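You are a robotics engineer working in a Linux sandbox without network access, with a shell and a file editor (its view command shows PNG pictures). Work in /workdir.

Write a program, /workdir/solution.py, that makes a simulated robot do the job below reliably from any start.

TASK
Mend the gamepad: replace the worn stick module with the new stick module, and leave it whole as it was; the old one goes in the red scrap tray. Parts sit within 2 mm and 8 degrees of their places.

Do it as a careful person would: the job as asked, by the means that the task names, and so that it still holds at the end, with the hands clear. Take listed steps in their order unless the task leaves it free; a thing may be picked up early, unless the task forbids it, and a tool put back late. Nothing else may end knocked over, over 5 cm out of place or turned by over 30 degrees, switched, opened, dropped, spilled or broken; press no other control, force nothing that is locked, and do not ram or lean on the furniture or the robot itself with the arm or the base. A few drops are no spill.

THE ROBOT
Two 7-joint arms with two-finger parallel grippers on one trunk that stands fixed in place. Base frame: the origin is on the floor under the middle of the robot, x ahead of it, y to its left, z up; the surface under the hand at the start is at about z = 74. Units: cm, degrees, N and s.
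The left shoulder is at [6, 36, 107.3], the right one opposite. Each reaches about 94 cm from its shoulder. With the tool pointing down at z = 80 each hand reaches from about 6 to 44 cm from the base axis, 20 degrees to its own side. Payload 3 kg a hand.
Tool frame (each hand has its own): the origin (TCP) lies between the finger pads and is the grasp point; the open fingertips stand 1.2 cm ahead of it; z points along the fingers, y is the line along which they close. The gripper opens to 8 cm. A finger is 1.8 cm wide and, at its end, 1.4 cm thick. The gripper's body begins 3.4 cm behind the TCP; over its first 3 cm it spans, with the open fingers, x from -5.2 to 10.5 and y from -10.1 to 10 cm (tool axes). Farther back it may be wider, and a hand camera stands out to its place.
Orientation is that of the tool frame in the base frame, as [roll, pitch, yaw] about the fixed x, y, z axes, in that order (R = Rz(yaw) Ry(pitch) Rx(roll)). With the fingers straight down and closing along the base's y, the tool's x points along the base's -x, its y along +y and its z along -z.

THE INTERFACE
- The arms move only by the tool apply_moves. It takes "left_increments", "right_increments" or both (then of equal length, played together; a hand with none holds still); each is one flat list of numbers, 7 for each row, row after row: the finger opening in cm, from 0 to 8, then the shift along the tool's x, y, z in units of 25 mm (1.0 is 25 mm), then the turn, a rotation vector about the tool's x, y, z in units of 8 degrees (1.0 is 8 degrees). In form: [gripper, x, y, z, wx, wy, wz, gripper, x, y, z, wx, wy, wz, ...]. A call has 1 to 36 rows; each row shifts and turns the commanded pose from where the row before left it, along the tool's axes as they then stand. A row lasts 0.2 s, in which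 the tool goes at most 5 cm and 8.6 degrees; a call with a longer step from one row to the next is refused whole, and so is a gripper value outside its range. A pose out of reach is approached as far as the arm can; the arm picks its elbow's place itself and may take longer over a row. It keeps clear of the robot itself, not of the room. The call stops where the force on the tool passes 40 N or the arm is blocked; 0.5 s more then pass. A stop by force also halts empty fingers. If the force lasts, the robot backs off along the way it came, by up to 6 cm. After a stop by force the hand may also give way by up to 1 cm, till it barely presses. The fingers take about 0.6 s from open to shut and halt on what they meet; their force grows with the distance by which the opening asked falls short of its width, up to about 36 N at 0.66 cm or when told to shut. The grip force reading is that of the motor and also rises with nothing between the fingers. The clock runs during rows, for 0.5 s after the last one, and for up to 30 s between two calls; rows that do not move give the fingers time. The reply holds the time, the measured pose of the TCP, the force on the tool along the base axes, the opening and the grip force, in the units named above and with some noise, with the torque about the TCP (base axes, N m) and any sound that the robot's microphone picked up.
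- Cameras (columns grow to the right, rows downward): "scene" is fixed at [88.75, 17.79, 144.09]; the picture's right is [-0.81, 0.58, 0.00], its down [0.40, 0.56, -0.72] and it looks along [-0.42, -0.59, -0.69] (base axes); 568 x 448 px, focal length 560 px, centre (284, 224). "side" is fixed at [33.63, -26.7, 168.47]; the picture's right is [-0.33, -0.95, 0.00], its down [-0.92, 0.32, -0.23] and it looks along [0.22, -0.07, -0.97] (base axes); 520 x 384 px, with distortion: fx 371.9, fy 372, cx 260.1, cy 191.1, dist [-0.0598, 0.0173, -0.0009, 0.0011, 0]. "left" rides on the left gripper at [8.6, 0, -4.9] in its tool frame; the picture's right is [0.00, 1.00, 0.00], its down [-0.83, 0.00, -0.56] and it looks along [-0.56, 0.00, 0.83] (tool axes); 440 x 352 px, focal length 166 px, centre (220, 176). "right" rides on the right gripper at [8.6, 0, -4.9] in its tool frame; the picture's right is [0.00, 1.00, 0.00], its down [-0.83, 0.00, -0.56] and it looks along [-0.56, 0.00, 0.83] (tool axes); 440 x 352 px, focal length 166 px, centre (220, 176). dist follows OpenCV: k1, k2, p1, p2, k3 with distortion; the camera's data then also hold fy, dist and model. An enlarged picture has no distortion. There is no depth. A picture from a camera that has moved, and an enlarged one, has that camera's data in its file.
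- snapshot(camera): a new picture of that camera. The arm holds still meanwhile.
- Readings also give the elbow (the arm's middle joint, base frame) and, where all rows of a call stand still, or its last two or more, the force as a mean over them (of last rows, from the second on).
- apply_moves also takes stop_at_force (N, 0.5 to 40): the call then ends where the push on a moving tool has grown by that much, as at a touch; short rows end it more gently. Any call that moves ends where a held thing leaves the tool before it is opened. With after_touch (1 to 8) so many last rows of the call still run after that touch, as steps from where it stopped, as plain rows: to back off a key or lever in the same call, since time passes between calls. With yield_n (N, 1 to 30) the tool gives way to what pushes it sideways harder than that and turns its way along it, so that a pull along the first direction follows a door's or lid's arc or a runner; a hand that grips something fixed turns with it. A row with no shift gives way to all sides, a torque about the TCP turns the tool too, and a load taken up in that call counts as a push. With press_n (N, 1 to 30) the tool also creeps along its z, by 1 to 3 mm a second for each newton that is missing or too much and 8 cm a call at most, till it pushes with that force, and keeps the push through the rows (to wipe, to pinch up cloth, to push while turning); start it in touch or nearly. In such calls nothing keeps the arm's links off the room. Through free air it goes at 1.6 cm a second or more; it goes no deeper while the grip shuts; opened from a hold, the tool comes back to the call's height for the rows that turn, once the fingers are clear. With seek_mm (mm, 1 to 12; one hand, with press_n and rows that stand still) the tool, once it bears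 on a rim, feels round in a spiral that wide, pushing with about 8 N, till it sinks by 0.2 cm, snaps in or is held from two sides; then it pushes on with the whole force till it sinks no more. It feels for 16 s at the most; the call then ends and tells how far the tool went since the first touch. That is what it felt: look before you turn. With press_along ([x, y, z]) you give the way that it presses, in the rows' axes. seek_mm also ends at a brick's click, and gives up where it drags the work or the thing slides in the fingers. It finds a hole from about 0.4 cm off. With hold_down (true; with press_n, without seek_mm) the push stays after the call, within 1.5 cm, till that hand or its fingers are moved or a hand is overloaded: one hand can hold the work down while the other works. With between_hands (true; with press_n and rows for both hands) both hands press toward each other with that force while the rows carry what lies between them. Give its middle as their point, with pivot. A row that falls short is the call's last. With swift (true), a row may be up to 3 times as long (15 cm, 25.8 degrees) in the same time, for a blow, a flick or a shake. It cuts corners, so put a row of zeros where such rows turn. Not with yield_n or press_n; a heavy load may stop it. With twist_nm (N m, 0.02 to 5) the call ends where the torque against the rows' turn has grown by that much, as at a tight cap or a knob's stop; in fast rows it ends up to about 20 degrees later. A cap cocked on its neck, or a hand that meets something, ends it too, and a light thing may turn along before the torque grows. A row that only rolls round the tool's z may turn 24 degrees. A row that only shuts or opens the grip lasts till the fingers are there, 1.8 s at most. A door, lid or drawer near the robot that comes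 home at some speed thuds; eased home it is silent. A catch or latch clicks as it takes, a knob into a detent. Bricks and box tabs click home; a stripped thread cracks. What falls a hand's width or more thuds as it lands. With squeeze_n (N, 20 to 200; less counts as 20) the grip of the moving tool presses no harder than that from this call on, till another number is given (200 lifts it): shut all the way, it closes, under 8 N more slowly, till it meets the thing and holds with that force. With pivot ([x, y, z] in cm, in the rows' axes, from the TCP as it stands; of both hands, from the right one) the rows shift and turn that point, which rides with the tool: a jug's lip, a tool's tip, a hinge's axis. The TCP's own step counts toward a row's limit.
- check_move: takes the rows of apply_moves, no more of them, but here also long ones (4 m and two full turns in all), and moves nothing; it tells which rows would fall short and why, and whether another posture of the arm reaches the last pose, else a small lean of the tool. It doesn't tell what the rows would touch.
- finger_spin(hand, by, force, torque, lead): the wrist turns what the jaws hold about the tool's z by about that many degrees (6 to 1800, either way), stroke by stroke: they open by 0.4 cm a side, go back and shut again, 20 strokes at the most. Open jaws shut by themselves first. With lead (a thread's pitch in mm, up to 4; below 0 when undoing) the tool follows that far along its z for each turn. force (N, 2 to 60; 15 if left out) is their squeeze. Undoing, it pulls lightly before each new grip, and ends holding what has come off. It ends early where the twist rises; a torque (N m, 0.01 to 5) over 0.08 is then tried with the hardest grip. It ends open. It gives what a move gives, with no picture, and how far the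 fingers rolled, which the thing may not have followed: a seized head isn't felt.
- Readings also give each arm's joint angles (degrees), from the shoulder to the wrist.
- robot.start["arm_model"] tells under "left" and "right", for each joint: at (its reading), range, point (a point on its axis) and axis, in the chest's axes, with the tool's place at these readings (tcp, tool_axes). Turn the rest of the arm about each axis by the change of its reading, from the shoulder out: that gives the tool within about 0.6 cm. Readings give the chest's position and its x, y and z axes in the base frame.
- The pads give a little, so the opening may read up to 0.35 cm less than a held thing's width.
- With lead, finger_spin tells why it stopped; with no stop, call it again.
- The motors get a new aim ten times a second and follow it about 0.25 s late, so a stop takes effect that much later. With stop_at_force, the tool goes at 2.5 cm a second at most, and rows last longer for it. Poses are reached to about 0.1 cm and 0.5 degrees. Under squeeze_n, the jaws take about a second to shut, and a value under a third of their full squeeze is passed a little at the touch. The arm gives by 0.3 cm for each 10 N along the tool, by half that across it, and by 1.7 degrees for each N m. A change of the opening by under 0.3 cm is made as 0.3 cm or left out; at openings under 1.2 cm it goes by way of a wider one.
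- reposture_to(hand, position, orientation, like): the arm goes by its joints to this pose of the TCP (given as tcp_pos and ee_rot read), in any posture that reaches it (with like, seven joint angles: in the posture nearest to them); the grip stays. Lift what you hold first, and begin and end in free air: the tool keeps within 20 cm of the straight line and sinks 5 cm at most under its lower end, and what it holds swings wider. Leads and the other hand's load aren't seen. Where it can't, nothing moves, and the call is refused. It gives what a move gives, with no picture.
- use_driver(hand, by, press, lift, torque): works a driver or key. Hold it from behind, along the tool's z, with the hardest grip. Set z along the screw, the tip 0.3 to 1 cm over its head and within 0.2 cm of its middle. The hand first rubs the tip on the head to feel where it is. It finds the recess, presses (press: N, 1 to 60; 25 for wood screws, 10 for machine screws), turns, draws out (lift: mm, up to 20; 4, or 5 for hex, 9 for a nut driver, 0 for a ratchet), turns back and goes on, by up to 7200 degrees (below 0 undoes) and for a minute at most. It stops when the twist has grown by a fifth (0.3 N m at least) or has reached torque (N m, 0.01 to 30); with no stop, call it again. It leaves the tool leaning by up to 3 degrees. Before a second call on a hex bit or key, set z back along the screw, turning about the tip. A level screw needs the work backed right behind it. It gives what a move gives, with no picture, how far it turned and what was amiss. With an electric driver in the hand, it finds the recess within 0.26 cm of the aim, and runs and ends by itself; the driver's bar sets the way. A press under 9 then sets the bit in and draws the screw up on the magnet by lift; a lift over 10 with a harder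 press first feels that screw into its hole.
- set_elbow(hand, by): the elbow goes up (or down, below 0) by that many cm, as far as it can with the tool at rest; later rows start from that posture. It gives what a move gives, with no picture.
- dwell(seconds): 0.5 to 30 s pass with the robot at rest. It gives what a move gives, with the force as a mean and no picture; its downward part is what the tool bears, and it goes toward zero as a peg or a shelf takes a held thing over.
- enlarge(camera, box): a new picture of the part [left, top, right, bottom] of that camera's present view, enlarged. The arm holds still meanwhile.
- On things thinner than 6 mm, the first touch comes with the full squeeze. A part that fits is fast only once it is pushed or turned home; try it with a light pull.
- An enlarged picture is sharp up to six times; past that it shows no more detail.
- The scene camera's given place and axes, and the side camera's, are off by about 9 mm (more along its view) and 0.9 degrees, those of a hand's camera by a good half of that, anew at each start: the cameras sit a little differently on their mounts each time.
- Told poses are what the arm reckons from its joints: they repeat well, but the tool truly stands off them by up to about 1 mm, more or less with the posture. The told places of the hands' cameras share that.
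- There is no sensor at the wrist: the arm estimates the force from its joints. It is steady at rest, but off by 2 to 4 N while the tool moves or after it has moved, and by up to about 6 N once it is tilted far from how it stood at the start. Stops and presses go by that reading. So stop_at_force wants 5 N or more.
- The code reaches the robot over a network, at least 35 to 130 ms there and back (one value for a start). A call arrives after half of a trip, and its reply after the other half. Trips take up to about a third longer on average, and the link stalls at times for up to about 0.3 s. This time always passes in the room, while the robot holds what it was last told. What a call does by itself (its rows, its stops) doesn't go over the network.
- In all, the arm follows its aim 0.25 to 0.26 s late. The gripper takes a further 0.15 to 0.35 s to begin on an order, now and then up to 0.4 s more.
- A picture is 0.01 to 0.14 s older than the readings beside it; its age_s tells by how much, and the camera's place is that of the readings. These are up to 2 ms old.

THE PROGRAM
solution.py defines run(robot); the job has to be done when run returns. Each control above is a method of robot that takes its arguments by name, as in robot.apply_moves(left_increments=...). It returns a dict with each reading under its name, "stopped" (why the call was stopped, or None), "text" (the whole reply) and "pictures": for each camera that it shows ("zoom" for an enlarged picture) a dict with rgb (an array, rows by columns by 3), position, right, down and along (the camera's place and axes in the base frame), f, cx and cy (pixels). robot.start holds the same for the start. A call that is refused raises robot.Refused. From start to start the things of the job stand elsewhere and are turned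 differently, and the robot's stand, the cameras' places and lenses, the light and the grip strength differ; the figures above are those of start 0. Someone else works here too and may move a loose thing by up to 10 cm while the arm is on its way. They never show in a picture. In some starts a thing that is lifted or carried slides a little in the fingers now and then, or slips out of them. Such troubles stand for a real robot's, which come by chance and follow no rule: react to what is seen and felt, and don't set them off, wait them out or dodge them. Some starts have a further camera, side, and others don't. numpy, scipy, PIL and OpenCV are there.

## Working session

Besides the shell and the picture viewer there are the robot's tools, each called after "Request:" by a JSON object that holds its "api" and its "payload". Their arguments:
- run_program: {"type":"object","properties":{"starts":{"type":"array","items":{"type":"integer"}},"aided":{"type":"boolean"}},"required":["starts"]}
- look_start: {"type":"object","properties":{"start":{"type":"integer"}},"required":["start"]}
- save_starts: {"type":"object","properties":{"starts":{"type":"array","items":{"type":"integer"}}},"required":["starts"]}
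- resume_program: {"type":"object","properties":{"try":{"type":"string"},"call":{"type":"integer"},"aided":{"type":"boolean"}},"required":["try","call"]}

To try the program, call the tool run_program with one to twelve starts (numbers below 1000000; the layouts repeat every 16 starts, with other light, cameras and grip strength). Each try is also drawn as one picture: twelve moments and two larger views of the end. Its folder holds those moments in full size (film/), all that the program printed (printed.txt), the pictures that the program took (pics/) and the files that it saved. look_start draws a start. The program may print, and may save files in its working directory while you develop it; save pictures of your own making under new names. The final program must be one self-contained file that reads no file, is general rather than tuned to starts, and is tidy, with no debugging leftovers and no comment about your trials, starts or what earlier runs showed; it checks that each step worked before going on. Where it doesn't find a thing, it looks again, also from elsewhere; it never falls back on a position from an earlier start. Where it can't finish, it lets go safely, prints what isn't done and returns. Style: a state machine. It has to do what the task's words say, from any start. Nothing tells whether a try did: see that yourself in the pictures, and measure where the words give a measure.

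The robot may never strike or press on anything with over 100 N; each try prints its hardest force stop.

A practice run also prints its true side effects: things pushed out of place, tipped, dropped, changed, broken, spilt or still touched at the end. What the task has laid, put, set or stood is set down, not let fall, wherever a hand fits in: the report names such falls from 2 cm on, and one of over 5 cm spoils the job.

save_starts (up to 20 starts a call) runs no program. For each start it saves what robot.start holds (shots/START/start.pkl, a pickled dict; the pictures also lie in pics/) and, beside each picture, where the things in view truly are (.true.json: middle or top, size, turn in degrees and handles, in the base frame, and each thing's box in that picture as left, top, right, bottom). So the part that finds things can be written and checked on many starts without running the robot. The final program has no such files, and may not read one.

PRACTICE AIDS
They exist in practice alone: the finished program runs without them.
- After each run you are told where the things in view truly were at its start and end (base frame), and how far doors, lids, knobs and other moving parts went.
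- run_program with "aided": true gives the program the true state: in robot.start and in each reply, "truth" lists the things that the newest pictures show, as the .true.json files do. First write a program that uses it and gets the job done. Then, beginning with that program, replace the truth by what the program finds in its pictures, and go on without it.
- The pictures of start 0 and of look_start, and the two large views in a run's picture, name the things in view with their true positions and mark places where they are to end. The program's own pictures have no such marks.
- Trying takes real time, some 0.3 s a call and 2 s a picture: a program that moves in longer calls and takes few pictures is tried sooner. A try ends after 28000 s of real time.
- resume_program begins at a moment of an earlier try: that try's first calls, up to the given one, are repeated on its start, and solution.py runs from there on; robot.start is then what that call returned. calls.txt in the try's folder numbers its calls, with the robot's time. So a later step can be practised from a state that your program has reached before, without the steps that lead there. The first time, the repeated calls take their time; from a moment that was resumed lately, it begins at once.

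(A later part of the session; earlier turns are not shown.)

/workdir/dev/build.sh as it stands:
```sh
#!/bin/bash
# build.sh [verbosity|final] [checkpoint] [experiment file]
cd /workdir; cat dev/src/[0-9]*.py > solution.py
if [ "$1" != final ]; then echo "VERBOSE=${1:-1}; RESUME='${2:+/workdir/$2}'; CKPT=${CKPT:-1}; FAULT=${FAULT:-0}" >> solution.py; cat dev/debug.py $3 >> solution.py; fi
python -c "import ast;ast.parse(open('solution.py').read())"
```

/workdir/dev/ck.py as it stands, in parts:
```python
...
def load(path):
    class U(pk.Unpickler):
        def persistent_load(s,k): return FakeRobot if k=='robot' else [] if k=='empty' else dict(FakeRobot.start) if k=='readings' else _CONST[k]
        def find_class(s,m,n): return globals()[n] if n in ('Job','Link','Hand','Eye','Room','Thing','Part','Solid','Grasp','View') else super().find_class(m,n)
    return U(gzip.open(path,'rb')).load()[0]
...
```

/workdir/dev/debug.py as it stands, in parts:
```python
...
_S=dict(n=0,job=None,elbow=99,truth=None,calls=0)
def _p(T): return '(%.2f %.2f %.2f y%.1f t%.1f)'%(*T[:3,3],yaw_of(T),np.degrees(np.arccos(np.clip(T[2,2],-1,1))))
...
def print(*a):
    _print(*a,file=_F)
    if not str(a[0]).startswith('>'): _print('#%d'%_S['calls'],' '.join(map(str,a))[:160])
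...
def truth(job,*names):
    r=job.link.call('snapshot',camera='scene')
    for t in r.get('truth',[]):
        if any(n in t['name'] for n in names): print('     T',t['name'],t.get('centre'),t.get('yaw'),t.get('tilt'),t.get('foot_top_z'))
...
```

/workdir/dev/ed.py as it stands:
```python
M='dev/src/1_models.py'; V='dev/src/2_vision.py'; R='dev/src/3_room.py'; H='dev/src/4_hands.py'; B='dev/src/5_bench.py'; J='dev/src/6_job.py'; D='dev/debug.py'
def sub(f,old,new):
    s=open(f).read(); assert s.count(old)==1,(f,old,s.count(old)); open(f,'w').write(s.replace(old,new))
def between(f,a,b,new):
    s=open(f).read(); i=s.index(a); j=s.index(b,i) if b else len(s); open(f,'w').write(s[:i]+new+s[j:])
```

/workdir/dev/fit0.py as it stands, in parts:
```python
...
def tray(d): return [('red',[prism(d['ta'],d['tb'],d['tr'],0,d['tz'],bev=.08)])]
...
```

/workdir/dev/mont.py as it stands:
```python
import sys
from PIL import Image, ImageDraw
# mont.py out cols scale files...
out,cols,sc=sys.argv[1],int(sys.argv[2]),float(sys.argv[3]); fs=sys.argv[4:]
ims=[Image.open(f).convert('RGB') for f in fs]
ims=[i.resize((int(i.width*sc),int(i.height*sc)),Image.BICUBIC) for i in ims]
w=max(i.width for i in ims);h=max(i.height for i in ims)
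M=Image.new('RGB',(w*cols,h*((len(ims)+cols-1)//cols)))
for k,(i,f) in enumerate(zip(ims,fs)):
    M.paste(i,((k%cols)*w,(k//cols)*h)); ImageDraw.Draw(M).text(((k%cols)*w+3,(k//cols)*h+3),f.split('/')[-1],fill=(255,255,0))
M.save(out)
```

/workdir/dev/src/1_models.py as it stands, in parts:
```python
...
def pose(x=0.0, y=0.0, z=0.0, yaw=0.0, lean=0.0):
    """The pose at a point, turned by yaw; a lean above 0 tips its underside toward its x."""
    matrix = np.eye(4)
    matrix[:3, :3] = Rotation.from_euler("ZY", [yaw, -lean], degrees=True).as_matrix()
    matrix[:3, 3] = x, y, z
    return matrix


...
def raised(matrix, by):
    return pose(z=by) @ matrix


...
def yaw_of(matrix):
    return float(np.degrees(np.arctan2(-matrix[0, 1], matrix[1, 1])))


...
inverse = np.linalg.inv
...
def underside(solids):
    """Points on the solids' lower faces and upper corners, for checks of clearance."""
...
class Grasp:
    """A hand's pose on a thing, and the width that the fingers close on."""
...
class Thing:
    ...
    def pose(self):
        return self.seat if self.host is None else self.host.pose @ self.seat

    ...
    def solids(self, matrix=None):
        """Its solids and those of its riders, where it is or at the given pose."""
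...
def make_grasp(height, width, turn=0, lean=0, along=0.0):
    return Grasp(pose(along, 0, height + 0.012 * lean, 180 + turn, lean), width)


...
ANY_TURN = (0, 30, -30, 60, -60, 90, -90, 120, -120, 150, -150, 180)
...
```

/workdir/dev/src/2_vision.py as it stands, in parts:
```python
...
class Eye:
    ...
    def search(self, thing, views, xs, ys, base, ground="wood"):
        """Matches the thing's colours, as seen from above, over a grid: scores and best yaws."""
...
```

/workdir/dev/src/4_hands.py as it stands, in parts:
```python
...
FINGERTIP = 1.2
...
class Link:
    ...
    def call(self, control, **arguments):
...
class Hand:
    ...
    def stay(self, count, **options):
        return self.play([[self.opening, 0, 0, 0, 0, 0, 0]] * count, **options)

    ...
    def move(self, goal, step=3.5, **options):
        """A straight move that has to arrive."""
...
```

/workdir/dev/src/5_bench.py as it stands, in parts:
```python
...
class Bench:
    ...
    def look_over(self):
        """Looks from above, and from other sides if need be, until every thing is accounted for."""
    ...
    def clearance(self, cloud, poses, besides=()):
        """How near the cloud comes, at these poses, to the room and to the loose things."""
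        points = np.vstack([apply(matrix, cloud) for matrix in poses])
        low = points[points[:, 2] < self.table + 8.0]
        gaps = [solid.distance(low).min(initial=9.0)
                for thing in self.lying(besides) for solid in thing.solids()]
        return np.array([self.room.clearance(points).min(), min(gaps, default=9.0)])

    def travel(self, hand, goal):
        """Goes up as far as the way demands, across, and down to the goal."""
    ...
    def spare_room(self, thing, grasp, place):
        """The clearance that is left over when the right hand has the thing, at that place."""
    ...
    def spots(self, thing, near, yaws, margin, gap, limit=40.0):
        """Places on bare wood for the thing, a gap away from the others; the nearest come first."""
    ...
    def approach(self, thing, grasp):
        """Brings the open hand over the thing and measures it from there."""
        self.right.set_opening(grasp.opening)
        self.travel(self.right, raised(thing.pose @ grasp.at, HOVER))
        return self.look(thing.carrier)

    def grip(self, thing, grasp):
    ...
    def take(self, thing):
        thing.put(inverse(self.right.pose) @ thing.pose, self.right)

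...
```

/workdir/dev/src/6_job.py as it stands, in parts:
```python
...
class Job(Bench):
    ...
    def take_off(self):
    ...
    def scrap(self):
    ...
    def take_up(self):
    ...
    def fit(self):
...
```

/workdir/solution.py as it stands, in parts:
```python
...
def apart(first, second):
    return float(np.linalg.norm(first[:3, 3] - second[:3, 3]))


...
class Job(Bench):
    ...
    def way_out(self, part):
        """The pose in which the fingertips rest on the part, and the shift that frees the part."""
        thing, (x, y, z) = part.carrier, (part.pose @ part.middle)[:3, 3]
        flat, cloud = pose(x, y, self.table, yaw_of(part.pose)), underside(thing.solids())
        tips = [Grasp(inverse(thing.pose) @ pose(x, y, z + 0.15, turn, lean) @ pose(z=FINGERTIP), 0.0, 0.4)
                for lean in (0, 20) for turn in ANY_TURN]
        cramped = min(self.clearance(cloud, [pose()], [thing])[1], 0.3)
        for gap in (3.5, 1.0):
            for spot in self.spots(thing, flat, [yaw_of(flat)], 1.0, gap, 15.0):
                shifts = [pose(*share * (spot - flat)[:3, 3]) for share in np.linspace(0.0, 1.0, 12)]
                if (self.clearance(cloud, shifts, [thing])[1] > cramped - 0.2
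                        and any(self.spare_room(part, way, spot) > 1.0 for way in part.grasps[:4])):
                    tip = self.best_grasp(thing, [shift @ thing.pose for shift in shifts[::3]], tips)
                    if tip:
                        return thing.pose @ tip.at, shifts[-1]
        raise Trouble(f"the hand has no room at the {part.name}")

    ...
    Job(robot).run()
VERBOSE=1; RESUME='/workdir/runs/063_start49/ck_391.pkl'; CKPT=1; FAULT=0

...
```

Request:
{"api": "resume_program", "payload": {"try": "063_start49", "call": 391, "aided": true}}

```text
start 49: the program ran to its end; ended at 1917 s after 883 calls; force stops 0; side effects: none; picture: runs/065_start49/film.png
truly, at the start (base frame, cm): gamepad shell middle [57.9, -29.5, 75.9], turned -93.0 degrees; stick module middle [74.2, -14.3, 76.0], turned -85.0 degrees; faceplate middle [59.9, -29.6, 76.8], turned -93.0 degrees; thumb cap middle [59.1, -27.7, 78.1], turned -93.0 degrees; thumb cap middle [58.9, -31.5, 78.1], turned -93.0 degrees; direction disc middle [60.8, -24.9, 77.7], turned -93.0 degrees; red scrap tray top [55.0, -9.5, 74.4], turned 90.0 degrees; blue plug middle [57.4, 2.6, 74.6], turned -90.0 degrees; red scrap tray middle [55.0, -9.5, 75.0], turned -90.0 degrees; blue plug middle [57.4, 7.4, 74.6], turned -90.0 degrees; pink parts holder middle [74.2, -14.3, 74.5], turned -85.0 degrees; orange plug middle [57.4, 13.6, 74.5], turned -90.0 degrees; blue lead middle [46.2, 5.0, 74.3]; orange plug middle [57.4, 18.4, 74.5], turned -90.0 degrees; wiring chart middle [89.4, 21.5, 92.8], turned -90.0 degrees; orange lead middle [46.2, 16.0, 74.3]
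truly, at the end (base frame, cm): gamepad shell middle [57.5, -29.3, 75.9], turned -93.0 degrees; stick module middle [58.7, -27.4, 76.8], turned -94.0 degrees; stick module middle [58.5, -31.2, 76.8], turned -93.0 degrees; faceplate middle [65.3, -27.1, 75.8], turned -93.0 degrees; thumb cap middle [50.2, -29.1, 74.9], turned -93.0 degrees; thumb cap middle [66.5, -40.5, 74.9], turned -93.0 degrees; direction disc middle [62.4, -17.2, 74.4], turned -93.0 degrees; worn stick module middle [55.0, -9.4, 75.8], turned -124.0 degrees; red scrap tray top [55.0, -9.5, 74.4], turned 90.0 degrees; gamepad leaflet middle [90.7, -28.9, 87.3], turned -98.0 degrees; pink parts holder middle [74.2, -14.2, 74.5], turned -86.0 degrees; red scrap tray middle [55.0, -9.5, 75.0], turned -90.0 degrees; green lead middle [46.2, 27.0, 74.3]; lens brush middle [47.0, 49.0, 78.4], turned -90.0 degrees; orange lead middle [46.2, 16.0, 74.3]; blue plug middle [57.4, 2.6, 74.6], turned -90.0 degrees
#391 drag: the hand has no room at the faceplate
#426 drag: the hand has no room at the faceplate
#461 drag: the hand has no room at the faceplate
#497 drag: the hand has no room at the faceplate
#531 drag: the hand has no room at the faceplate
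#565 drag: the hand has no room at the faceplate
#601 drag: the hand has no room at the faceplate
#637 drag: the hand has no room at the faceplate
#673 drag: the hand has no room at the faceplate
#709 drag: the hand has no room at the faceplate
#744 drag: the hand has no room at the faceplate
#779 drag: the hand has no room at the faceplate
#815 drag: the hand has no room at the faceplate
#851 drag: the hand has no room at the faceplate
#886 drag: the hand has no room at the faceplate
#921 drag: the hand has no room at the faceplate
#956 drag: the hand has no room at the faceplate
#992 drag: the hand has no room at the faceplate
#1028 drag: the hand has no room at the faceplate
#1063 drag: the hand has no room at the faceplate
#1098 drag: the hand has no room at the faceplate
#1133 drag: the hand has no room at the faceplate
#1168 drag: the hand has no room at the faceplate
#1203 drag: the hand has no room at the faceplate
#1239 drag: the hand has no room at the faceplate
#1273 drag: the hand has no room at the faceplate
#1274 not done: the right cap is not on the pad
#1274 not done: the left cap is not on the pad
#1274 not done: the direction disc is not on the pad
#1274 not done: the faceplate is not on the pad
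end; elbow gap 18; cpu 142
```

```bash
cd /workdir; grep "^[>a-z]\|#.* r \|LOCA" runs/065_start49/log.txt | grep -v "> choose" | cut -c1-170 | head -14
```

```text
> rescue faceplate #391 t609 elb 99
> drag faceplate #391 t609 elb 99
drag: the hand has no room at the faceplate
> recover faceplate #391 t609 elb 99
> seek faceplate #392 t612 elb 20
   f67 LOCATE faceplate [[ 64.93 -26.64  76.1 ]
> rescue faceplate #426 t657 elb 19
> drag faceplate #426 t657 elb 19
drag: the hand has no room at the faceplate
> recover faceplate #426 t657 elb 19
> seek faceplate #427 t665 elb 19
   f80 LOCATE faceplate [[ 64.95 -26.63  76.09]
> rescue faceplate #461 t709 elb 19
> drag faceplate #461 t709 elb 19
```

```bash
cd /workdir; cat > /tmp/r.py <<'E'
exec(open('/workdir/dev/ck.py').read())
j=load('runs/065_start49/ck_426.pkl'); j.link.readings.update(right_width=8.0); part=thing=j.lost; hand=j.right
x,y,z=(part.pose@part.middle)[:3,3]; flat=pose(x,y,j.table,yaw_of(part.pose)); cloud=underside(thing.solids())
print(_p(part.pose),j.clearance(cloud,[pose()],[thing]))
tips=[Grasp(inverse(thing.pose)@pose(x,y,z+0.15,turn,lean)@pose(z=FINGERTIP),0.0,0.4) for lean in (0,20) for turn in ANY_TURN]
print([round(j.spare_room(thing,t,thing.pose),1) for t in tips])
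for spot in j.spots(thing,flat,[yaw_of(flat)],1.0,1.0,15.0)[:8]:
    shifts=[pose(*s*(spot-flat)[:3,3]) for s in np.linspace(0,1,12)]
    print(_p(spot),j.clearance(cloud,shifts,[thing]),[round(j.spare_room(part,w,spot),1) for w in part.grasps[:4]])
E
python /tmp/r.py
```

```text
(64.96 -27.08 75.23 y-92.7 t26.7) [12.84 -0.1 ]
[np.float64(0.0), np.float64(-1.0), np.float64(0.1), np.float64(-0.8), np.float64(-0.4), np.float64(-1.0), np.float64(-1.0), np.float64(-0.4), -9.0, np.float64(0.1), -9.0, np.float64(0.0), np.float64(0.1), np.float64(-1.0), np.float64(0.2), np.float64(-0.8), np.float64(-0.4), np.float64(-0.6), -9.0, np.float64(-0.3), -9.0, np.float64(0.2), -9.0, np.float64(0.1)]
(68.19 -27.09 74.05 y-92.7 t0.0) [ 9.87 -0.1 ] [np.float64(-0.4), -9.0, np.float64(-0.9), -9.0]
(68.19 -28.59 74.05 y-92.7 t0.0) [ 9.76 -0.1 ] [np.float64(-0.4), np.float64(-0.4), np.float64(-0.8), -9.0]
(68.19 -25.59 74.05 y-92.7 t0.0) [10.19 -0.1 ] [np.float64(-0.4), -9.0, np.float64(-0.9), -9.0]
(68.19 -30.09 74.05 y-92.7 t0.0) [ 9.46 -0.1 ] [np.float64(-0.4), np.float64(-0.4), np.float64(-0.8), -9.0]
(68.19 -24.09 74.05 y-92.7 t0.0) [10.27 -0.1 ] [np.float64(-0.6), -9.0, np.float64(-0.8), -9.0]
(69.69 -27.09 74.05 y-92.7 t0.0) [ 8.39 -0.1 ] [np.float64(0.0), -9.0, np.float64(0.2), -9.0]
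(69.69 -28.59 74.05 y-92.7 t0.0) [ 8.26 -0.1 ] [np.float64(0.2), np.float64(0.2), np.float64(0.0), -9.0]
(69.69 -25.59 74.05 y-92.7 t0.0) [ 8.75 -0.1 ] [np.float64(0.0), -9.0, np.float64(0.1), -9.0]
```

```bash
cd /workdir; cat > /tmp/e.py <<'E'
exec(open('dev/ed.py').read())
sub(J,'''        for gap in (3.5, 1.0):
            for spot in self.spots(thing, flat, [yaw_of(flat)], 1.0, gap, 15.0):
''','''        for gap, spare in ((3.5, 1.0), (2.0, 0.1), (0.5, 0.0)):
            for spot in self.spots(thing, flat, [yaw_of(flat)], 0.5, gap, 15.0):
''')
sub(J,'''                if (self.clearance(cloud, shifts, [thing])[1] > cramped - 0.2
                        and any(self.spare_room(part, way, spot) > 1.0 for way in part.grasps[:4])):
''','''                if (apart(spot, flat) > 1.0 and self.clearance(cloud, shifts, [thing])[1] > cramped - 0.2
                        and any(self.spare_room(part, way, spot) > spare for way in part.grasps[:4])):
''')
E
python /tmp/e.py; dev/build.sh 1 runs/063_start49/ck_391.pkl; sed -i 's/^VERBOSE=1;/MOST_TROUBLES=4; VERBOSE=1;/' solution.py; sed -i 's/echo "VERBOSE=/echo "MOST_TROUBLES=${MT:-8}; VERBOSE=/' dev/build.sh
```

```text
(no output)
```

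Request:
{"api": "resume_program", "payload": {"try": "063_start49", "call": 391, "aided": true}}

```text
start 49: the program ran to its end; ended at 948 s after 242 calls; force stops 0; side effects: none; picture: runs/066_start49/film.png
truly, at the start (base frame, cm): gamepad shell middle [57.9, -29.5, 75.9], turned -93.0 degrees; stick module middle [74.2, -14.3, 76.0], turned -85.0 degrees; faceplate middle [59.9, -29.6, 76.8], turned -93.0 degrees; thumb cap middle [59.1, -27.7, 78.1], turned -93.0 degrees; thumb cap middle [58.9, -31.5, 78.1], turned -93.0 degrees; direction disc middle [60.8, -24.9, 77.7], turned -93.0 degrees; red scrap tray top [55.0, -9.5, 74.4], turned 90.0 degrees; blue plug middle [57.4, 2.6, 74.6], turned -90.0 degrees; red scrap tray middle [55.0, -9.5, 75.0], turned -90.0 degrees; blue plug middle [57.4, 7.4, 74.6], turned -90.0 degrees; pink parts holder middle [74.2, -14.3, 74.5], turned -85.0 degrees; orange plug middle [57.4, 13.6, 74.5], turned -90.0 degrees; blue lead middle [46.2, 5.0, 74.3]; orange plug middle [57.4, 18.4, 74.5], turned -90.0 degrees; wiring chart middle [89.4, 21.5, 92.8], turned -90.0 degrees; orange lead middle [46.2, 16.0, 74.3]
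truly, at the end (base frame, cm): gamepad shell middle [57.6, -29.4, 75.9], turned -92.0 degrees; stick module middle [58.7, -27.5, 76.8], turned -92.0 degrees; faceplate middle [59.5, -29.4, 76.8], turned -92.0 degrees; thumb cap middle [58.7, -27.5, 78.1], turned -92.0 degrees; thumb cap middle [58.6, -31.3, 78.1], turned -92.0 degrees; direction disc middle [60.3, -24.7, 77.7], turned -112.0 degrees; worn stick module middle [55.0, -9.4, 75.8], turned -124.0 degrees; red scrap tray top [55.0, -9.5, 74.4], turned 90.0 degrees; red scrap tray middle [55.0, -9.5, 75.0], turned -90.0 degrees; pink parts holder middle [74.2, -14.2, 74.5], turned -86.0 degrees; gamepad leaflet middle [90.7, -28.9, 87.3], turned -98.0 degrees; green lead middle [46.2, 27.0, 74.3]; lens brush middle [47.0, 49.0, 78.4], turned -90.0 degrees; orange lead middle [46.2, 16.0, 74.3]; blue plug middle [57.4, 2.6, 74.6], turned -90.0 degrees; small spray bottle middle [54.0, 49.5, 79.3], turned -90.0 degrees
end; elbow gap 19; cpu 15
```

```bash
cd /workdir; grep "^[>a-z]\|#.* r \|LOCA" runs/066_start49/log.txt | grep -v "> choose" | cut -c1-170 | head -14
```

```text
> rescue faceplate #391 t609 elb 99
> drag faceplate #391 t609 elb 99
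   #399 r [65.28, -27.06, 77.79] [179.9, 0.0, -179.8] F [1.1, -0.8, -1.6] w 0.38 E [ 31 -30 128]  {} stopped in row 22 (right hand): TOUCH
   #400 r [69.65, -27.1, 76.17] [-180.0, 0.0, -179.8] F [-0.9, 0.7, 5.8] w 0.38 E [ 33 -30 124]  {'press_n': 8.0} 
> seek faceplate #402 t632 elb 20
   f67 LOCATE faceplate [[ 67.91 -27.01  75.65]] (67.93 -27.11 74.01 y-94.4 t0.2) 0.87 T[-0.  0. -0.] y-94.0 t0 cpu 3
> take_up faceplate #444 t687 elb 19
> park faceplate #459 t708 elb 19
> take_up faceplate #475 t728 elb 19
> fit faceplate #485 t744 elb 19
   #498 r [59.52, -29.9, 77.86] [-179.8, 0.1, -93.0] F [1.2, 0.5, 0.6] w 5.36 E [ 28 -32 131]  {} stopped in row 21 (right hand): TOUCH
   #499 r [59.52, -29.94, 77.72] [-179.9, 0.1, -93.1] F [-10.3, -1.7, 31.4] w 5.36 E [ 28 -32 131]  {'press_n': 30.0} heard: snap
> take_up direction disc #510 t779 elb 19
> fit direction disc #520 t794 elb 19
```

```bash
cd /workdir; grep "direction disc" runs/066_start49/log.txt | cut -c1-170 | tail -8; grep -A6 "> fit direction" runs/066_start49/log.txt | cut -c1-200
```

```text
   f60 fit direction disc (62.38 -17.17 74.05 y-93.1 t0.0) d [-0.07 -0.04  0.  ] [0. 0. 0.] direc 0.77 all 0.25 T[ 0.  -0.  -0.1] y-93.0 t0 
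   f66 fit direction disc (62.41 -17.21 74.05 y-93.1 t0.0) d [-0.03 -0.01  0.  ] [0. 0. 0.] direc 0.93 all 0.70 T[-0.   0.  -0.1] y-93.0 t0 
> take_up direction disc #510 t779 elb 19
   f75 fit direction disc (62.39 -17.23 74.05 y-93.1 t0.0) d [ 0.02 -0.02  0.  ] [0. 0. 0.] direc 0.94 all 0.94 T[ 0.   0.  -0.1] y-93.0 t0 
> fit direction disc #520 t794 elb 19
   f77 HAND direction disc (60.52 -24.78 78.63 y-93.1 t0.1) d [0.01 0.03 0.  ] [0.1 0.1 0. ] direc 1.00 all 1.00 T[-0.  -0.  -0.1] y-112.0 t0 
> choose direction disc #538 t819 elb 19
> fit direction disc #520 t794 elb 19
   f76 fit gamepad (59.62 -29.49 74.05 y-93.3 t0.0) d [-0.01 -0.02  0.  ] [ 0.  0. -0.] facep 1.00 gamep 1.00 all 1.00 T[-0. -0.  1.] y-93.0 t0 
   f77 HAND direction disc (60.52 -24.78 78.63 y-93.1 t0.1) d [0.01 0.03 0.  ] [0.1 0.1 0. ] direc 1.00 all 1.00 T[-0.  -0.  -0.1] y-112.0 t0 
   #531 r [60.5, -24.71, 78.99] [-179.6, 0.3, -93.5] F [1.4, -0.4, -0.8] w 2.29 E [ 28 -30 131]  {} stopped in row 9 (right hand): TOUCH
   #532 r [60.34, -24.59, 78.61] [-179.6, 0.2, -93.8] F [1.1, -0.5, -1.3] w 2.29 E [ 28 -30 131]  {'press_n': 8.0, 'seek_mm': 3.0} the right tool went since the first touch: [-0.19, 0.11, -0.08] | hea
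   #533 r [60.37, -24.59, 78.58] [-179.4, 0.2, -93.8] F [-6.7, -2.5, 18.1] w 2.29 E [ 28 -30 131]  {'press_n': 20.0} 
   f78 fit gamepad (59.60 -29.41 74.05 y-92.2 t0.0) d [-0.08 -0.02  0.  ] [0.  0.  1.2] facep 1.00 gamep 0.95 direc 1.00 all 0.99 T[0. 0. 1.] y-92.0 t0 
```

```bash
cd /workdir; cat > dev/exp/e26.py <<'E'
SEED=1
def _tr(job):
    job.link.call('snapshot',camera='scene')
    return [(t['centre'],t.get('tilt')) for t in _S['truth'] if t['name'].startswith('worn') and t.get('centre')]
def experiment(job):
    rng=np.random.default_rng(SEED); hand=job.right; job.take_off(); home=hand.pose
    for trial in range(8):
        try:
            f=rng.uniform(0,0.75); p=home[:3,3]*(1-f)+job.tray.pose[:3,3]*f; d=(job.tray.pose-home)[:2,3]; d/=np.linalg.norm(d); v=rng.choice([0,1.0,2.0])
            L=job.worn.pose; p0=pose(p[0]-L[0,3],p[1]-L[1,3],job.table+3.2-L[2,3])@hand.pose; job.travel(hand,p0)
            rows=np.array(hand.rows([pose(*(d*v*k))@p0 for k in range(4)])); rows[:,0]=min(8,hand.width+1.2)
            job.link.call('apply_moves',right_increments=rows.ravel().tolist())
            hand.stay(1); hand.stay(5)
        except Trouble as t: pass
        n0=_S['calls']; print('DROP',_tr(job))
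        state,tr,seq=job.recover,0,[]
        while state!=job.scrap and job.worn.host is not job.tray and tr<4 and len(seq)<20:
            seq.append(state.__name__[:4])
            try: state=state()
            except Trouble as t: tr+=1; print('  ',state.__name__,str(t)[:90]); state=job.recover
        print('  ->',' '.join(seq),'calls',_S['calls']-n0,_tr(job)); job.moved_away=[]
        if state!=job.scrap: print('END'); return
    job.scrap(); print(_tr(job))
E
dev/build.sh 1 runs/046_start49/ck_201.pkl dev/exp/e26.py
```

```text
(no output)
```

Request:
{"api": "resume_program", "payload": {"try": "046_start49", "call": 201, "aided": true}}

```text
start 49: the program ran to its end; ended at 1352 s after 750 calls; force stops 0; side effects: none; picture: runs/067_start49/film.png
truly, at the start (base frame, cm): gamepad shell middle [57.9, -29.5, 75.9], turned -93.0 degrees; stick module middle [74.2, -14.3, 76.0], turned -85.0 degrees; faceplate middle [59.9, -29.6, 76.8], turned -93.0 degrees; thumb cap middle [59.1, -27.7, 78.1], turned -93.0 degrees; thumb cap middle [58.9, -31.5, 78.1], turned -93.0 degrees; direction disc middle [60.8, -24.9, 77.7], turned -93.0 degrees; red scrap tray top [55.0, -9.5, 74.4], turned 90.0 degrees; blue plug middle [57.4, 2.6, 74.6], turned -90.0 degrees; red scrap tray middle [55.0, -9.5, 75.0], turned -90.0 degrees; blue plug middle [57.4, 7.4, 74.6], turned -90.0 degrees; pink parts holder middle [74.2, -14.3, 74.5], turned -85.0 degrees; orange plug middle [57.4, 13.6, 74.5], turned -90.0 degrees; blue lead middle [46.2, 5.0, 74.3]; orange plug middle [57.4, 18.4, 74.5], turned -90.0 degrees; wiring chart middle [89.4, 21.5, 92.8], turned -90.0 degrees; orange lead middle [46.2, 16.0, 74.3]
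truly, at the end (base frame, cm): gamepad shell middle [58.1, -32.4, 75.9], turned -94.0 degrees; stick module middle [74.2, -14.3, 76.0], turned -85.0 degrees; stick module middle [59.0, -34.4, 76.8], turned -94.0 degrees; faceplate middle [70.4, -29.6, 74.6], turned -93.0 degrees; thumb cap middle [50.2, -29.1, 74.9], turned -93.0 degrees; thumb cap middle [66.5, -40.5, 74.9], turned -93.0 degrees; direction disc middle [62.3, -17.2, 74.4], turned -93.0 degrees; worn stick module middle [55.0, -9.6, 75.4], turned -177.0 degrees; red scrap tray top [55.0, -9.5, 74.4], turned 90.0 degrees; red scrap tray middle [55.0, -9.5, 75.0], turned -90.0 degrees; blue plug middle [57.4, 2.6, 74.6], turned -90.0 degrees; blue lead middle [46.2, 5.0, 74.3]; blue plug middle [57.4, 7.4, 74.6], turned -90.0 degrees; pink parts holder middle [74.2, -14.3, 74.5], turned -85.0 degrees; orange plug middle [57.4, 13.6, 74.5], turned -90.0 degrees; orange lead middle [46.2, 16.0, 74.3]
#236 DROP [([56.7, -19.9, 75.0], 90)]
#236 LOST worn module (56.23 -14.96 77.19 y-94.0 t0.6) pad (60.01 -29.64 74.05 y-93.9 t0.0)
#357   -> reco choo seek resc make move choo seek resc calls 121 [([56.7, -19.9, 78.5], 90)]
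#361 DROP [([57.9, -19.3, 75.0], 90)]
#361 LOST worn module (57.34 -19.91 77.24 y10.4 t0.2) pad (60.02 -31.01 74.05 y-94.3 t0.0)
#421   -> reco choo seek resc calls 60 [([57.9, -19.4, 78.5], 90)]
#425 DROP [([55.2, -15.9, 75.0], 90)]
#425 LOST worn module (56.16 -14.82 77.29 y-132.7 t0.7) pad (60.03 -31.04 74.05 y-94.2 t0.0)
#553   -> reco choo seek resc make drag choo seek resc calls 128 [([50.1, -18.6, 78.6], 89)]
#557 DROP [([56.7, -21.8, 75.0], 90)]
#557 LOST worn module (57.85 -22.04 77.21 y-130.3 t0.3) pad (59.99 -31.00 74.05 y-94.3 t0.0)
#673   -> reco choo seek resc make move choo seek resc calls 116 [([56.8, -21.7, 78.6], 91)]
#678 DROP [([57.7, -16.5, 75.0], 90)]
#678 LOST worn module (56.64 -16.47 77.30 y-4.7 t0.4) pad (60.11 -32.53 74.05 y-93.9 t0.0)
#743   -> reco choo seek resc calls 65 [([57.8, -16.6, 78.5], 92)]
#748 DROP [([63.0, -20.0, 75.0], 90)]
#748 LOST worn module (56.76 -17.22 77.20 y175.1 t0.1) pad (60.08 -32.53 74.05 y-94.4 t0.0)
#807   -> reco choo seek resc calls 59 [([62.4, -19.9, 79.0], 115)]
#814 DROP [([60.9, -21.1, 75.0], 90)]
#814 LOST worn module (57.81 -21.43 77.37 y174.1 t24.6) pad (60.06 -32.51 74.05 y-94.3 t0.0)
#875   -> reco choo seek resc calls 61 [([60.9, -21.1, 78.5], 90)]
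#880 DROP [([55.6, -17.3, 75.0], 90)]
#880 LOST worn module (56.17 -14.52 77.37 y-176.8 t0.5) pad (60.05 -32.54 74.05 y-94.2 t0.0)
#937   -> reco choo seek resc calls 57 [([55.5, -17.3, 78.5], 90)]
#951 [([55.0, -9.6, 75.4], 90)]
```

```bash
cd /workdir; cat > dev/exp/e27.py <<'E'
def experiment(job):
    job.look_over(); job.part=job.new; base=job.new.home
    for turn in (90,180):
        job.new.home=base@pose(yaw=turn); g=job.new.grasps; job.new.grasps=[make_grasp(2.15,1.9,-turn)]+g
        if turn==90: 
            st=job.take_up()
        else:
            job.new.grasps=[make_grasp(2.15,1.9,0)]+g
            job.approach(job.new,job.new.grasps[0]); job.grip(job.new,job.new.grasps[0]); job.take(job.new); job.right.move(raised(job.right.pose,2),0.3)
        try: job.fit(); print('fitted',turn)
        except Trouble as t: print(turn,t)
        truth(job,'stick module'); return
E
dev/build.sh 1 runs/046_start49/ck_248.pkl dev/exp/e27.py
```

```text
(no output)
```

Request:
{"api": "resume_program", "payload": {"try": "046_start49", "call": 248, "aided": true}}

```text
start 49: the program ran to its end; ended at 466 s after 45 calls; force stops 0; side effects: none; picture: runs/068_start49/film.png
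truly, at the start (base frame, cm): gamepad shell middle [57.9, -29.5, 75.9], turned -93.0 degrees; stick module middle [74.2, -14.3, 76.0], turned -85.0 degrees; faceplate middle [59.9, -29.6, 76.8], turned -93.0 degrees; thumb cap middle [59.1, -27.7, 78.1], turned -93.0 degrees; thumb cap middle [58.9, -31.5, 78.1], turned -93.0 degrees; direction disc middle [60.8, -24.9, 77.7], turned -93.0 degrees; red scrap tray top [55.0, -9.5, 74.4], turned 90.0 degrees; blue plug middle [57.4, 2.6, 74.6], turned -90.0 degrees; red scrap tray middle [55.0, -9.5, 75.0], turned -90.0 degrees; blue plug middle [57.4, 7.4, 74.6], turned -90.0 degrees; pink parts holder middle [74.2, -14.3, 74.5], turned -85.0 degrees; orange plug middle [57.4, 13.6, 74.5], turned -90.0 degrees; blue lead middle [46.2, 5.0, 74.3]; orange plug middle [57.4, 18.4, 74.5], turned -90.0 degrees; wiring chart middle [89.4, 21.5, 92.8], turned -90.0 degrees; orange lead middle [46.2, 16.0, 74.3]
truly, at the end (base frame, cm): gamepad shell middle [58.1, -29.2, 75.9], turned -94.0 degrees; stick module middle [59.3, -27.4, 76.8], turned -3.0 degrees; stick module middle [59.0, -31.2, 76.8], turned -94.0 degrees; faceplate middle [70.4, -29.6, 74.6], turned -93.0 degrees; thumb cap middle [50.2, -29.1, 74.9], turned -93.0 degrees; thumb cap middle [66.5, -40.5, 74.9], turned -93.0 degrees; direction disc middle [62.4, -17.2, 74.4], turned -93.0 degrees; worn stick module middle [55.0, -9.4, 75.8], turned -124.0 degrees; red scrap tray top [55.0, -9.5, 74.4], turned 90.0 degrees; red scrap tray middle [55.0, -9.5, 75.0], turned -90.0 degrees; pink parts holder middle [74.2, -14.3, 74.5], turned -85.0 degrees; blue plug middle [57.4, 2.6, 74.6], turned -90.0 degrees; gamepad leaflet middle [90.7, -28.9,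 87.3], turned -98.0 degrees; blue plug middle [57.4, 7.4, 74.6], turned -90.0 degrees; blue lead middle [46.2, 5.0, 74.3]; green lead middle [46.2, 27.0, 74.3]
#292 fitted 90
#293      T stick module [59.3, -27.4, 76.8] -3.0 1 [75.4, 78.2]
#293      T stick module [59.0, -31.2, 76.8] -94.0 0 [75.4, 78.2]
#293      T worn stick module [55.0, -9.4, 75.8] -124.0 0 [74.4, 77.2]
```

```bash
cd /workdir; grep "#.* r " runs/068_start49/log.txt | cut -c1-250; ls runs/068_start49/f0*; python dev/mont.py dev/o.png 3 0.6 $(ls runs/068_start49/f0*jpg | tail -6)
```

```text
   #285 r [59.19, -27.61, 78.17] [-179.8, 0.0, -93.8] F [0.2, 1.2, 1.9] w 1.89 E [ 28 -32 131]  {} stopped in row 10 (right hand): TOUCH
   #286 r [59.3, -27.22, 77.5] [-179.7, -0.1, -93.4] F [1.8, -1.5, -0.7] w 1.89 E [ 29 -32 131]  {'press_n': 8.0, 'seek_mm': 3.0} the right tool went since the first touch: [0.1, 0.39, -0.62] | heard: snap | stopped in row 3 (right hand): it sank and
   #287 r [59.33, -27.22, 77.45] [-179.8, 0.0, -93.4] F [-5.7, -3.9, 19.7] w 1.89 E [ 29 -32 130]  {'press_n': 20.0} 
runs/068_start49/f027_holder.jpg
runs/068_start49/f028_gamepad.jpg
runs/068_start49/f029_new_module.jpg
runs/068_start49/f030_gamepad.jpg
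```

View /workdir/dev/o.png

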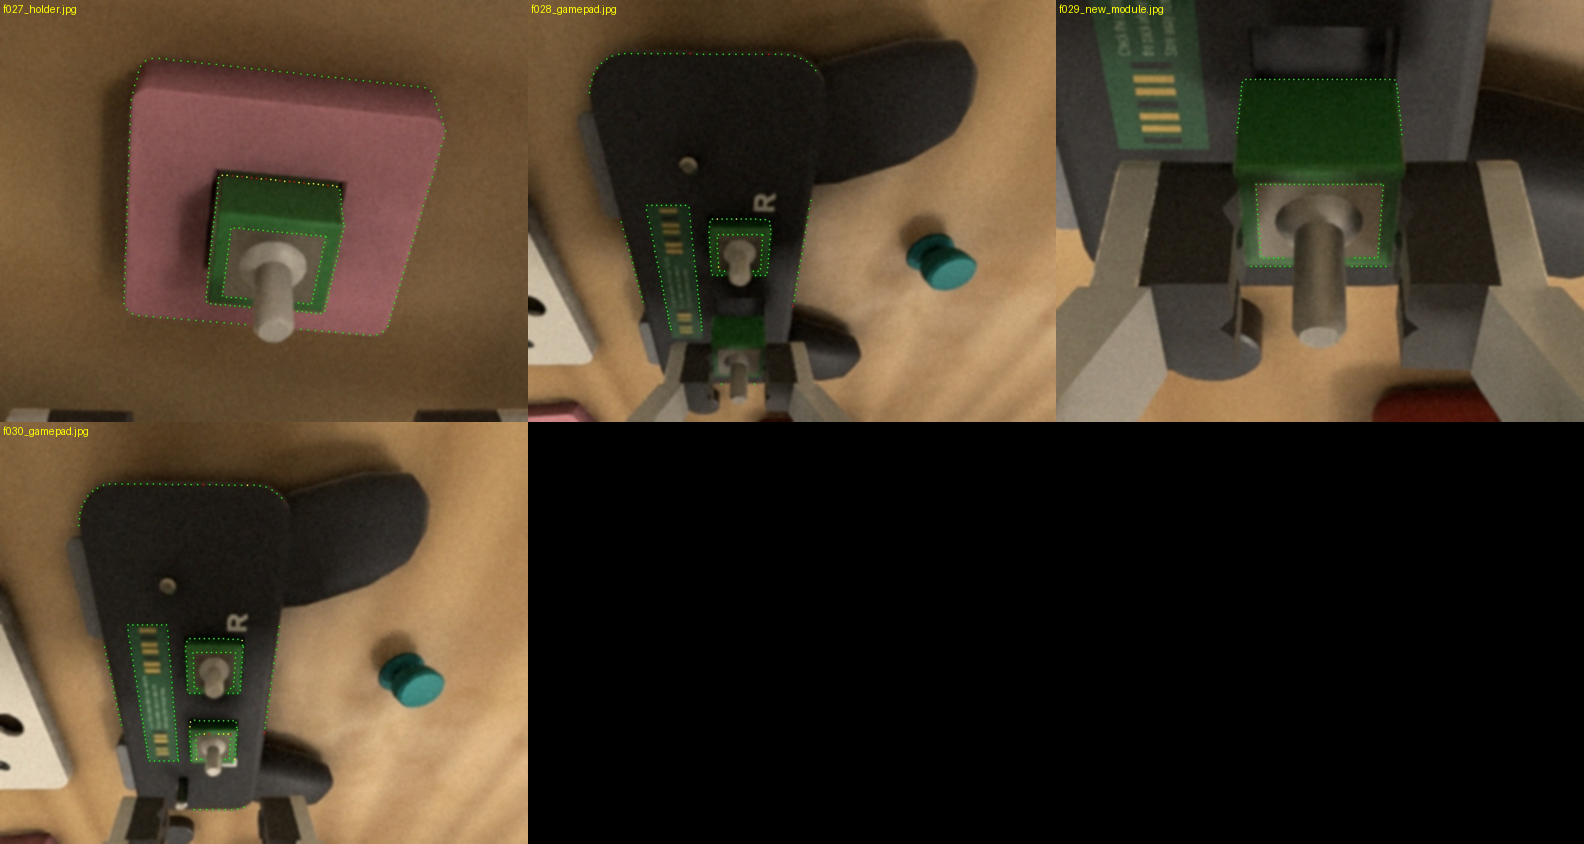

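```bash
cd /workdir; cat > /tmp/s.py <<'E'
import glob,re,numpy as np
for f in sorted(glob.glob('runs/056_*/log.txt')+glob.glob('runs/041_*/log.txt')):
    st=None; L=list(open(f))
    for i,l in enumerate(L):
        if l.startswith('>'): st=l.split('#')[0][2:]
        if 'seek_mm' in l:
            m=re.search(r'first touch: (\[.*?\])',l); z0=re.search(r'r (\[.*?\]) (\[.*?\])',L[i-1]); yaw=np.radians(eval(z0[2])[2]); v=eval(m[1]) if m else [0,0,0]
            pre=[x for x in L[:i] if 'fit gamepad' in x][-1]; post=[x for x in L[i:] if 'fit gamepad' in x][0]
            P=[np.array(re.search(r'\(([-\d.]+) ([-\d.]+) [\d.]+ y([-\d.]+)',x).groups(),float) for x in (pre,post)]
            c,s=np.cos(yaw),np.sin(yaw); R=np.array([[c,s],[-s,c]])
            print(f[5:16],st[4:14],'z0',eval(z0[1])[2],'went',(R@v[:2]).round(2),v[2],'pad moved',(R@(P[1]-P[0])[:2]).round(2),round(P[1][2]-P[0][2],1),'net',(R@(v[:2]-(P[1]-P[0])[:2])).round(2))
E
python /tmp/s.py
```

```text
041_start32 new module z0 78.15 went [-0.26  0.01] -0.57 pad moved [-0.2   0.03] -0.6 net [-0.06 -0.02]
041_start33 new module z0 78.22 went [-0.11  0.16] -0.5 pad moved [-0.08  0.11] -1.3 net [-0.04  0.05]
041_start34 new module z0 78.29 went [-0.5  -0.27] -0.57 pad moved [-0.44 -0.21] 1.9 net [-0.06 -0.06]
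041_start34 faceplate  z0 79.01 went [-0.02 -0.14] -1.19 pad moved [ 0.04 -0.17] -0.5 net [-0.06  0.03]
041_start35 new module z0 78.23 went [-0.52 -0.14] -0.55 pad moved [-0.51 -0.15] -0.5 net [-0.01  0.01]
041_start37 new module z0 78.28 went [0.16 0.37] -0.61 pad moved [0.27 0.38] -1.1 net [-0.11 -0.01]
041_start41 new module z0 78.48 went [-0.27  0.02] -0.6 pad moved [-0.24  0.01] -0.6 net [-0.03  0.01]
041_start42 new module z0 78.16 went [-0.03  0.08] -0.54 pad moved [0.02 0.17] -0.7 net [-0.06 -0.09]
041_start43 new module z0 78.11 went [-0.02 -0.18] -0.48 pad moved [ 0.   -0.23] -0.9 net [-0.02  0.05]
041_start43 direction  z0 78.92 went [-0.1  -0.45] -0.11 pad moved [-0.11 -0.27] 1.5 net [ 0.01 -0.18]
041_start44 new module z0 78.14 went [-0.35 -0.16] -0.45 pad moved [-0.34 -0.16] 0.1 net [-0.01 -0.  ]
041_start44 faceplate  z0 78.0 went [-0.08  0.32] -0.04 pad moved [-0.03  0.33] -0.4 net [-0.05 -0.01]
041_start46 new module z0 78.11 went [0.32 0.19] -0.57 pad moved [0.34 0.19] -0.4 net [-0.02 -0.  ]
041_start47 new module z0 78.32 went [-0.44 -0.31] -0.48 pad moved [-0.39 -0.27] 0.3 net [-0.05 -0.03]
056_start54 new module z0 78.2 went [0.01 0.18] -0.45 pad moved [-0.01  0.15] -0.3 net [0.02 0.03]
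056_start55 new module z0 78.18 went [-0.31  0.03] -0.57 pad moved [-0.3   0.02] -0.1 net [-0.01  0.01]
056_start56 new module z0 78.24 went [0.29 0.23] -0.58 pad moved [0.36 0.25] -0.5 net [-0.07 -0.01]
056_start57 new module z0 78.19 went [-0.22 -0.2 ] -0.44 pad moved [-0.15 -0.23] -0.5 net [-0.07  0.03]
056_start59 new module z0 78.23 went [-0.17 -0.35] -0.53 pad moved [-0.17 -0.35] 0.1 net [-0.  0.]
056_start60 new module z0 78.19 went [-0.13 -0.07] -0.45 pad moved [-0.15 -0.01] -0.1 net [ 0.02 -0.06]
056_start61 new module z0 78.15 went [ 0.01 -0.01] -0.56 pad moved [ 0.05 -0.04] -0.5 net [-0.03  0.04]
056_start61 faceplate  z0 78.99 went [-0.35  0.11] -0.13 pad moved [-0.39  0.13] 0.0 net [ 0.04 -0.01]
056_start62 new module z0 78.36 went [-0.05 -0.14] -0.51 pad moved [-0.04 -0.16] -0.7 net [-0.01  0.02]
056_start63 new module z0 78.14 went [-0.41 -0.15] -0.57 pad moved [-0.35 -0.15] 0.1 net [-0.05 -0.  ]
056_start64 new module z0 78.2 went [0.28 0.31] -0.56 pad moved [0.31 0.27] -0.7 net [-0.03  0.03]
056_start65 new module z0 78.15 went [-0.23 -0.2 ] -0.56 pad moved [-0.18 -0.22] -0.3 net [-0.05  0.02]
```

```bash
cd /workdir; FAULT=0.04 MT=10 dev/build.sh 1
```

```text
(no output)
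```

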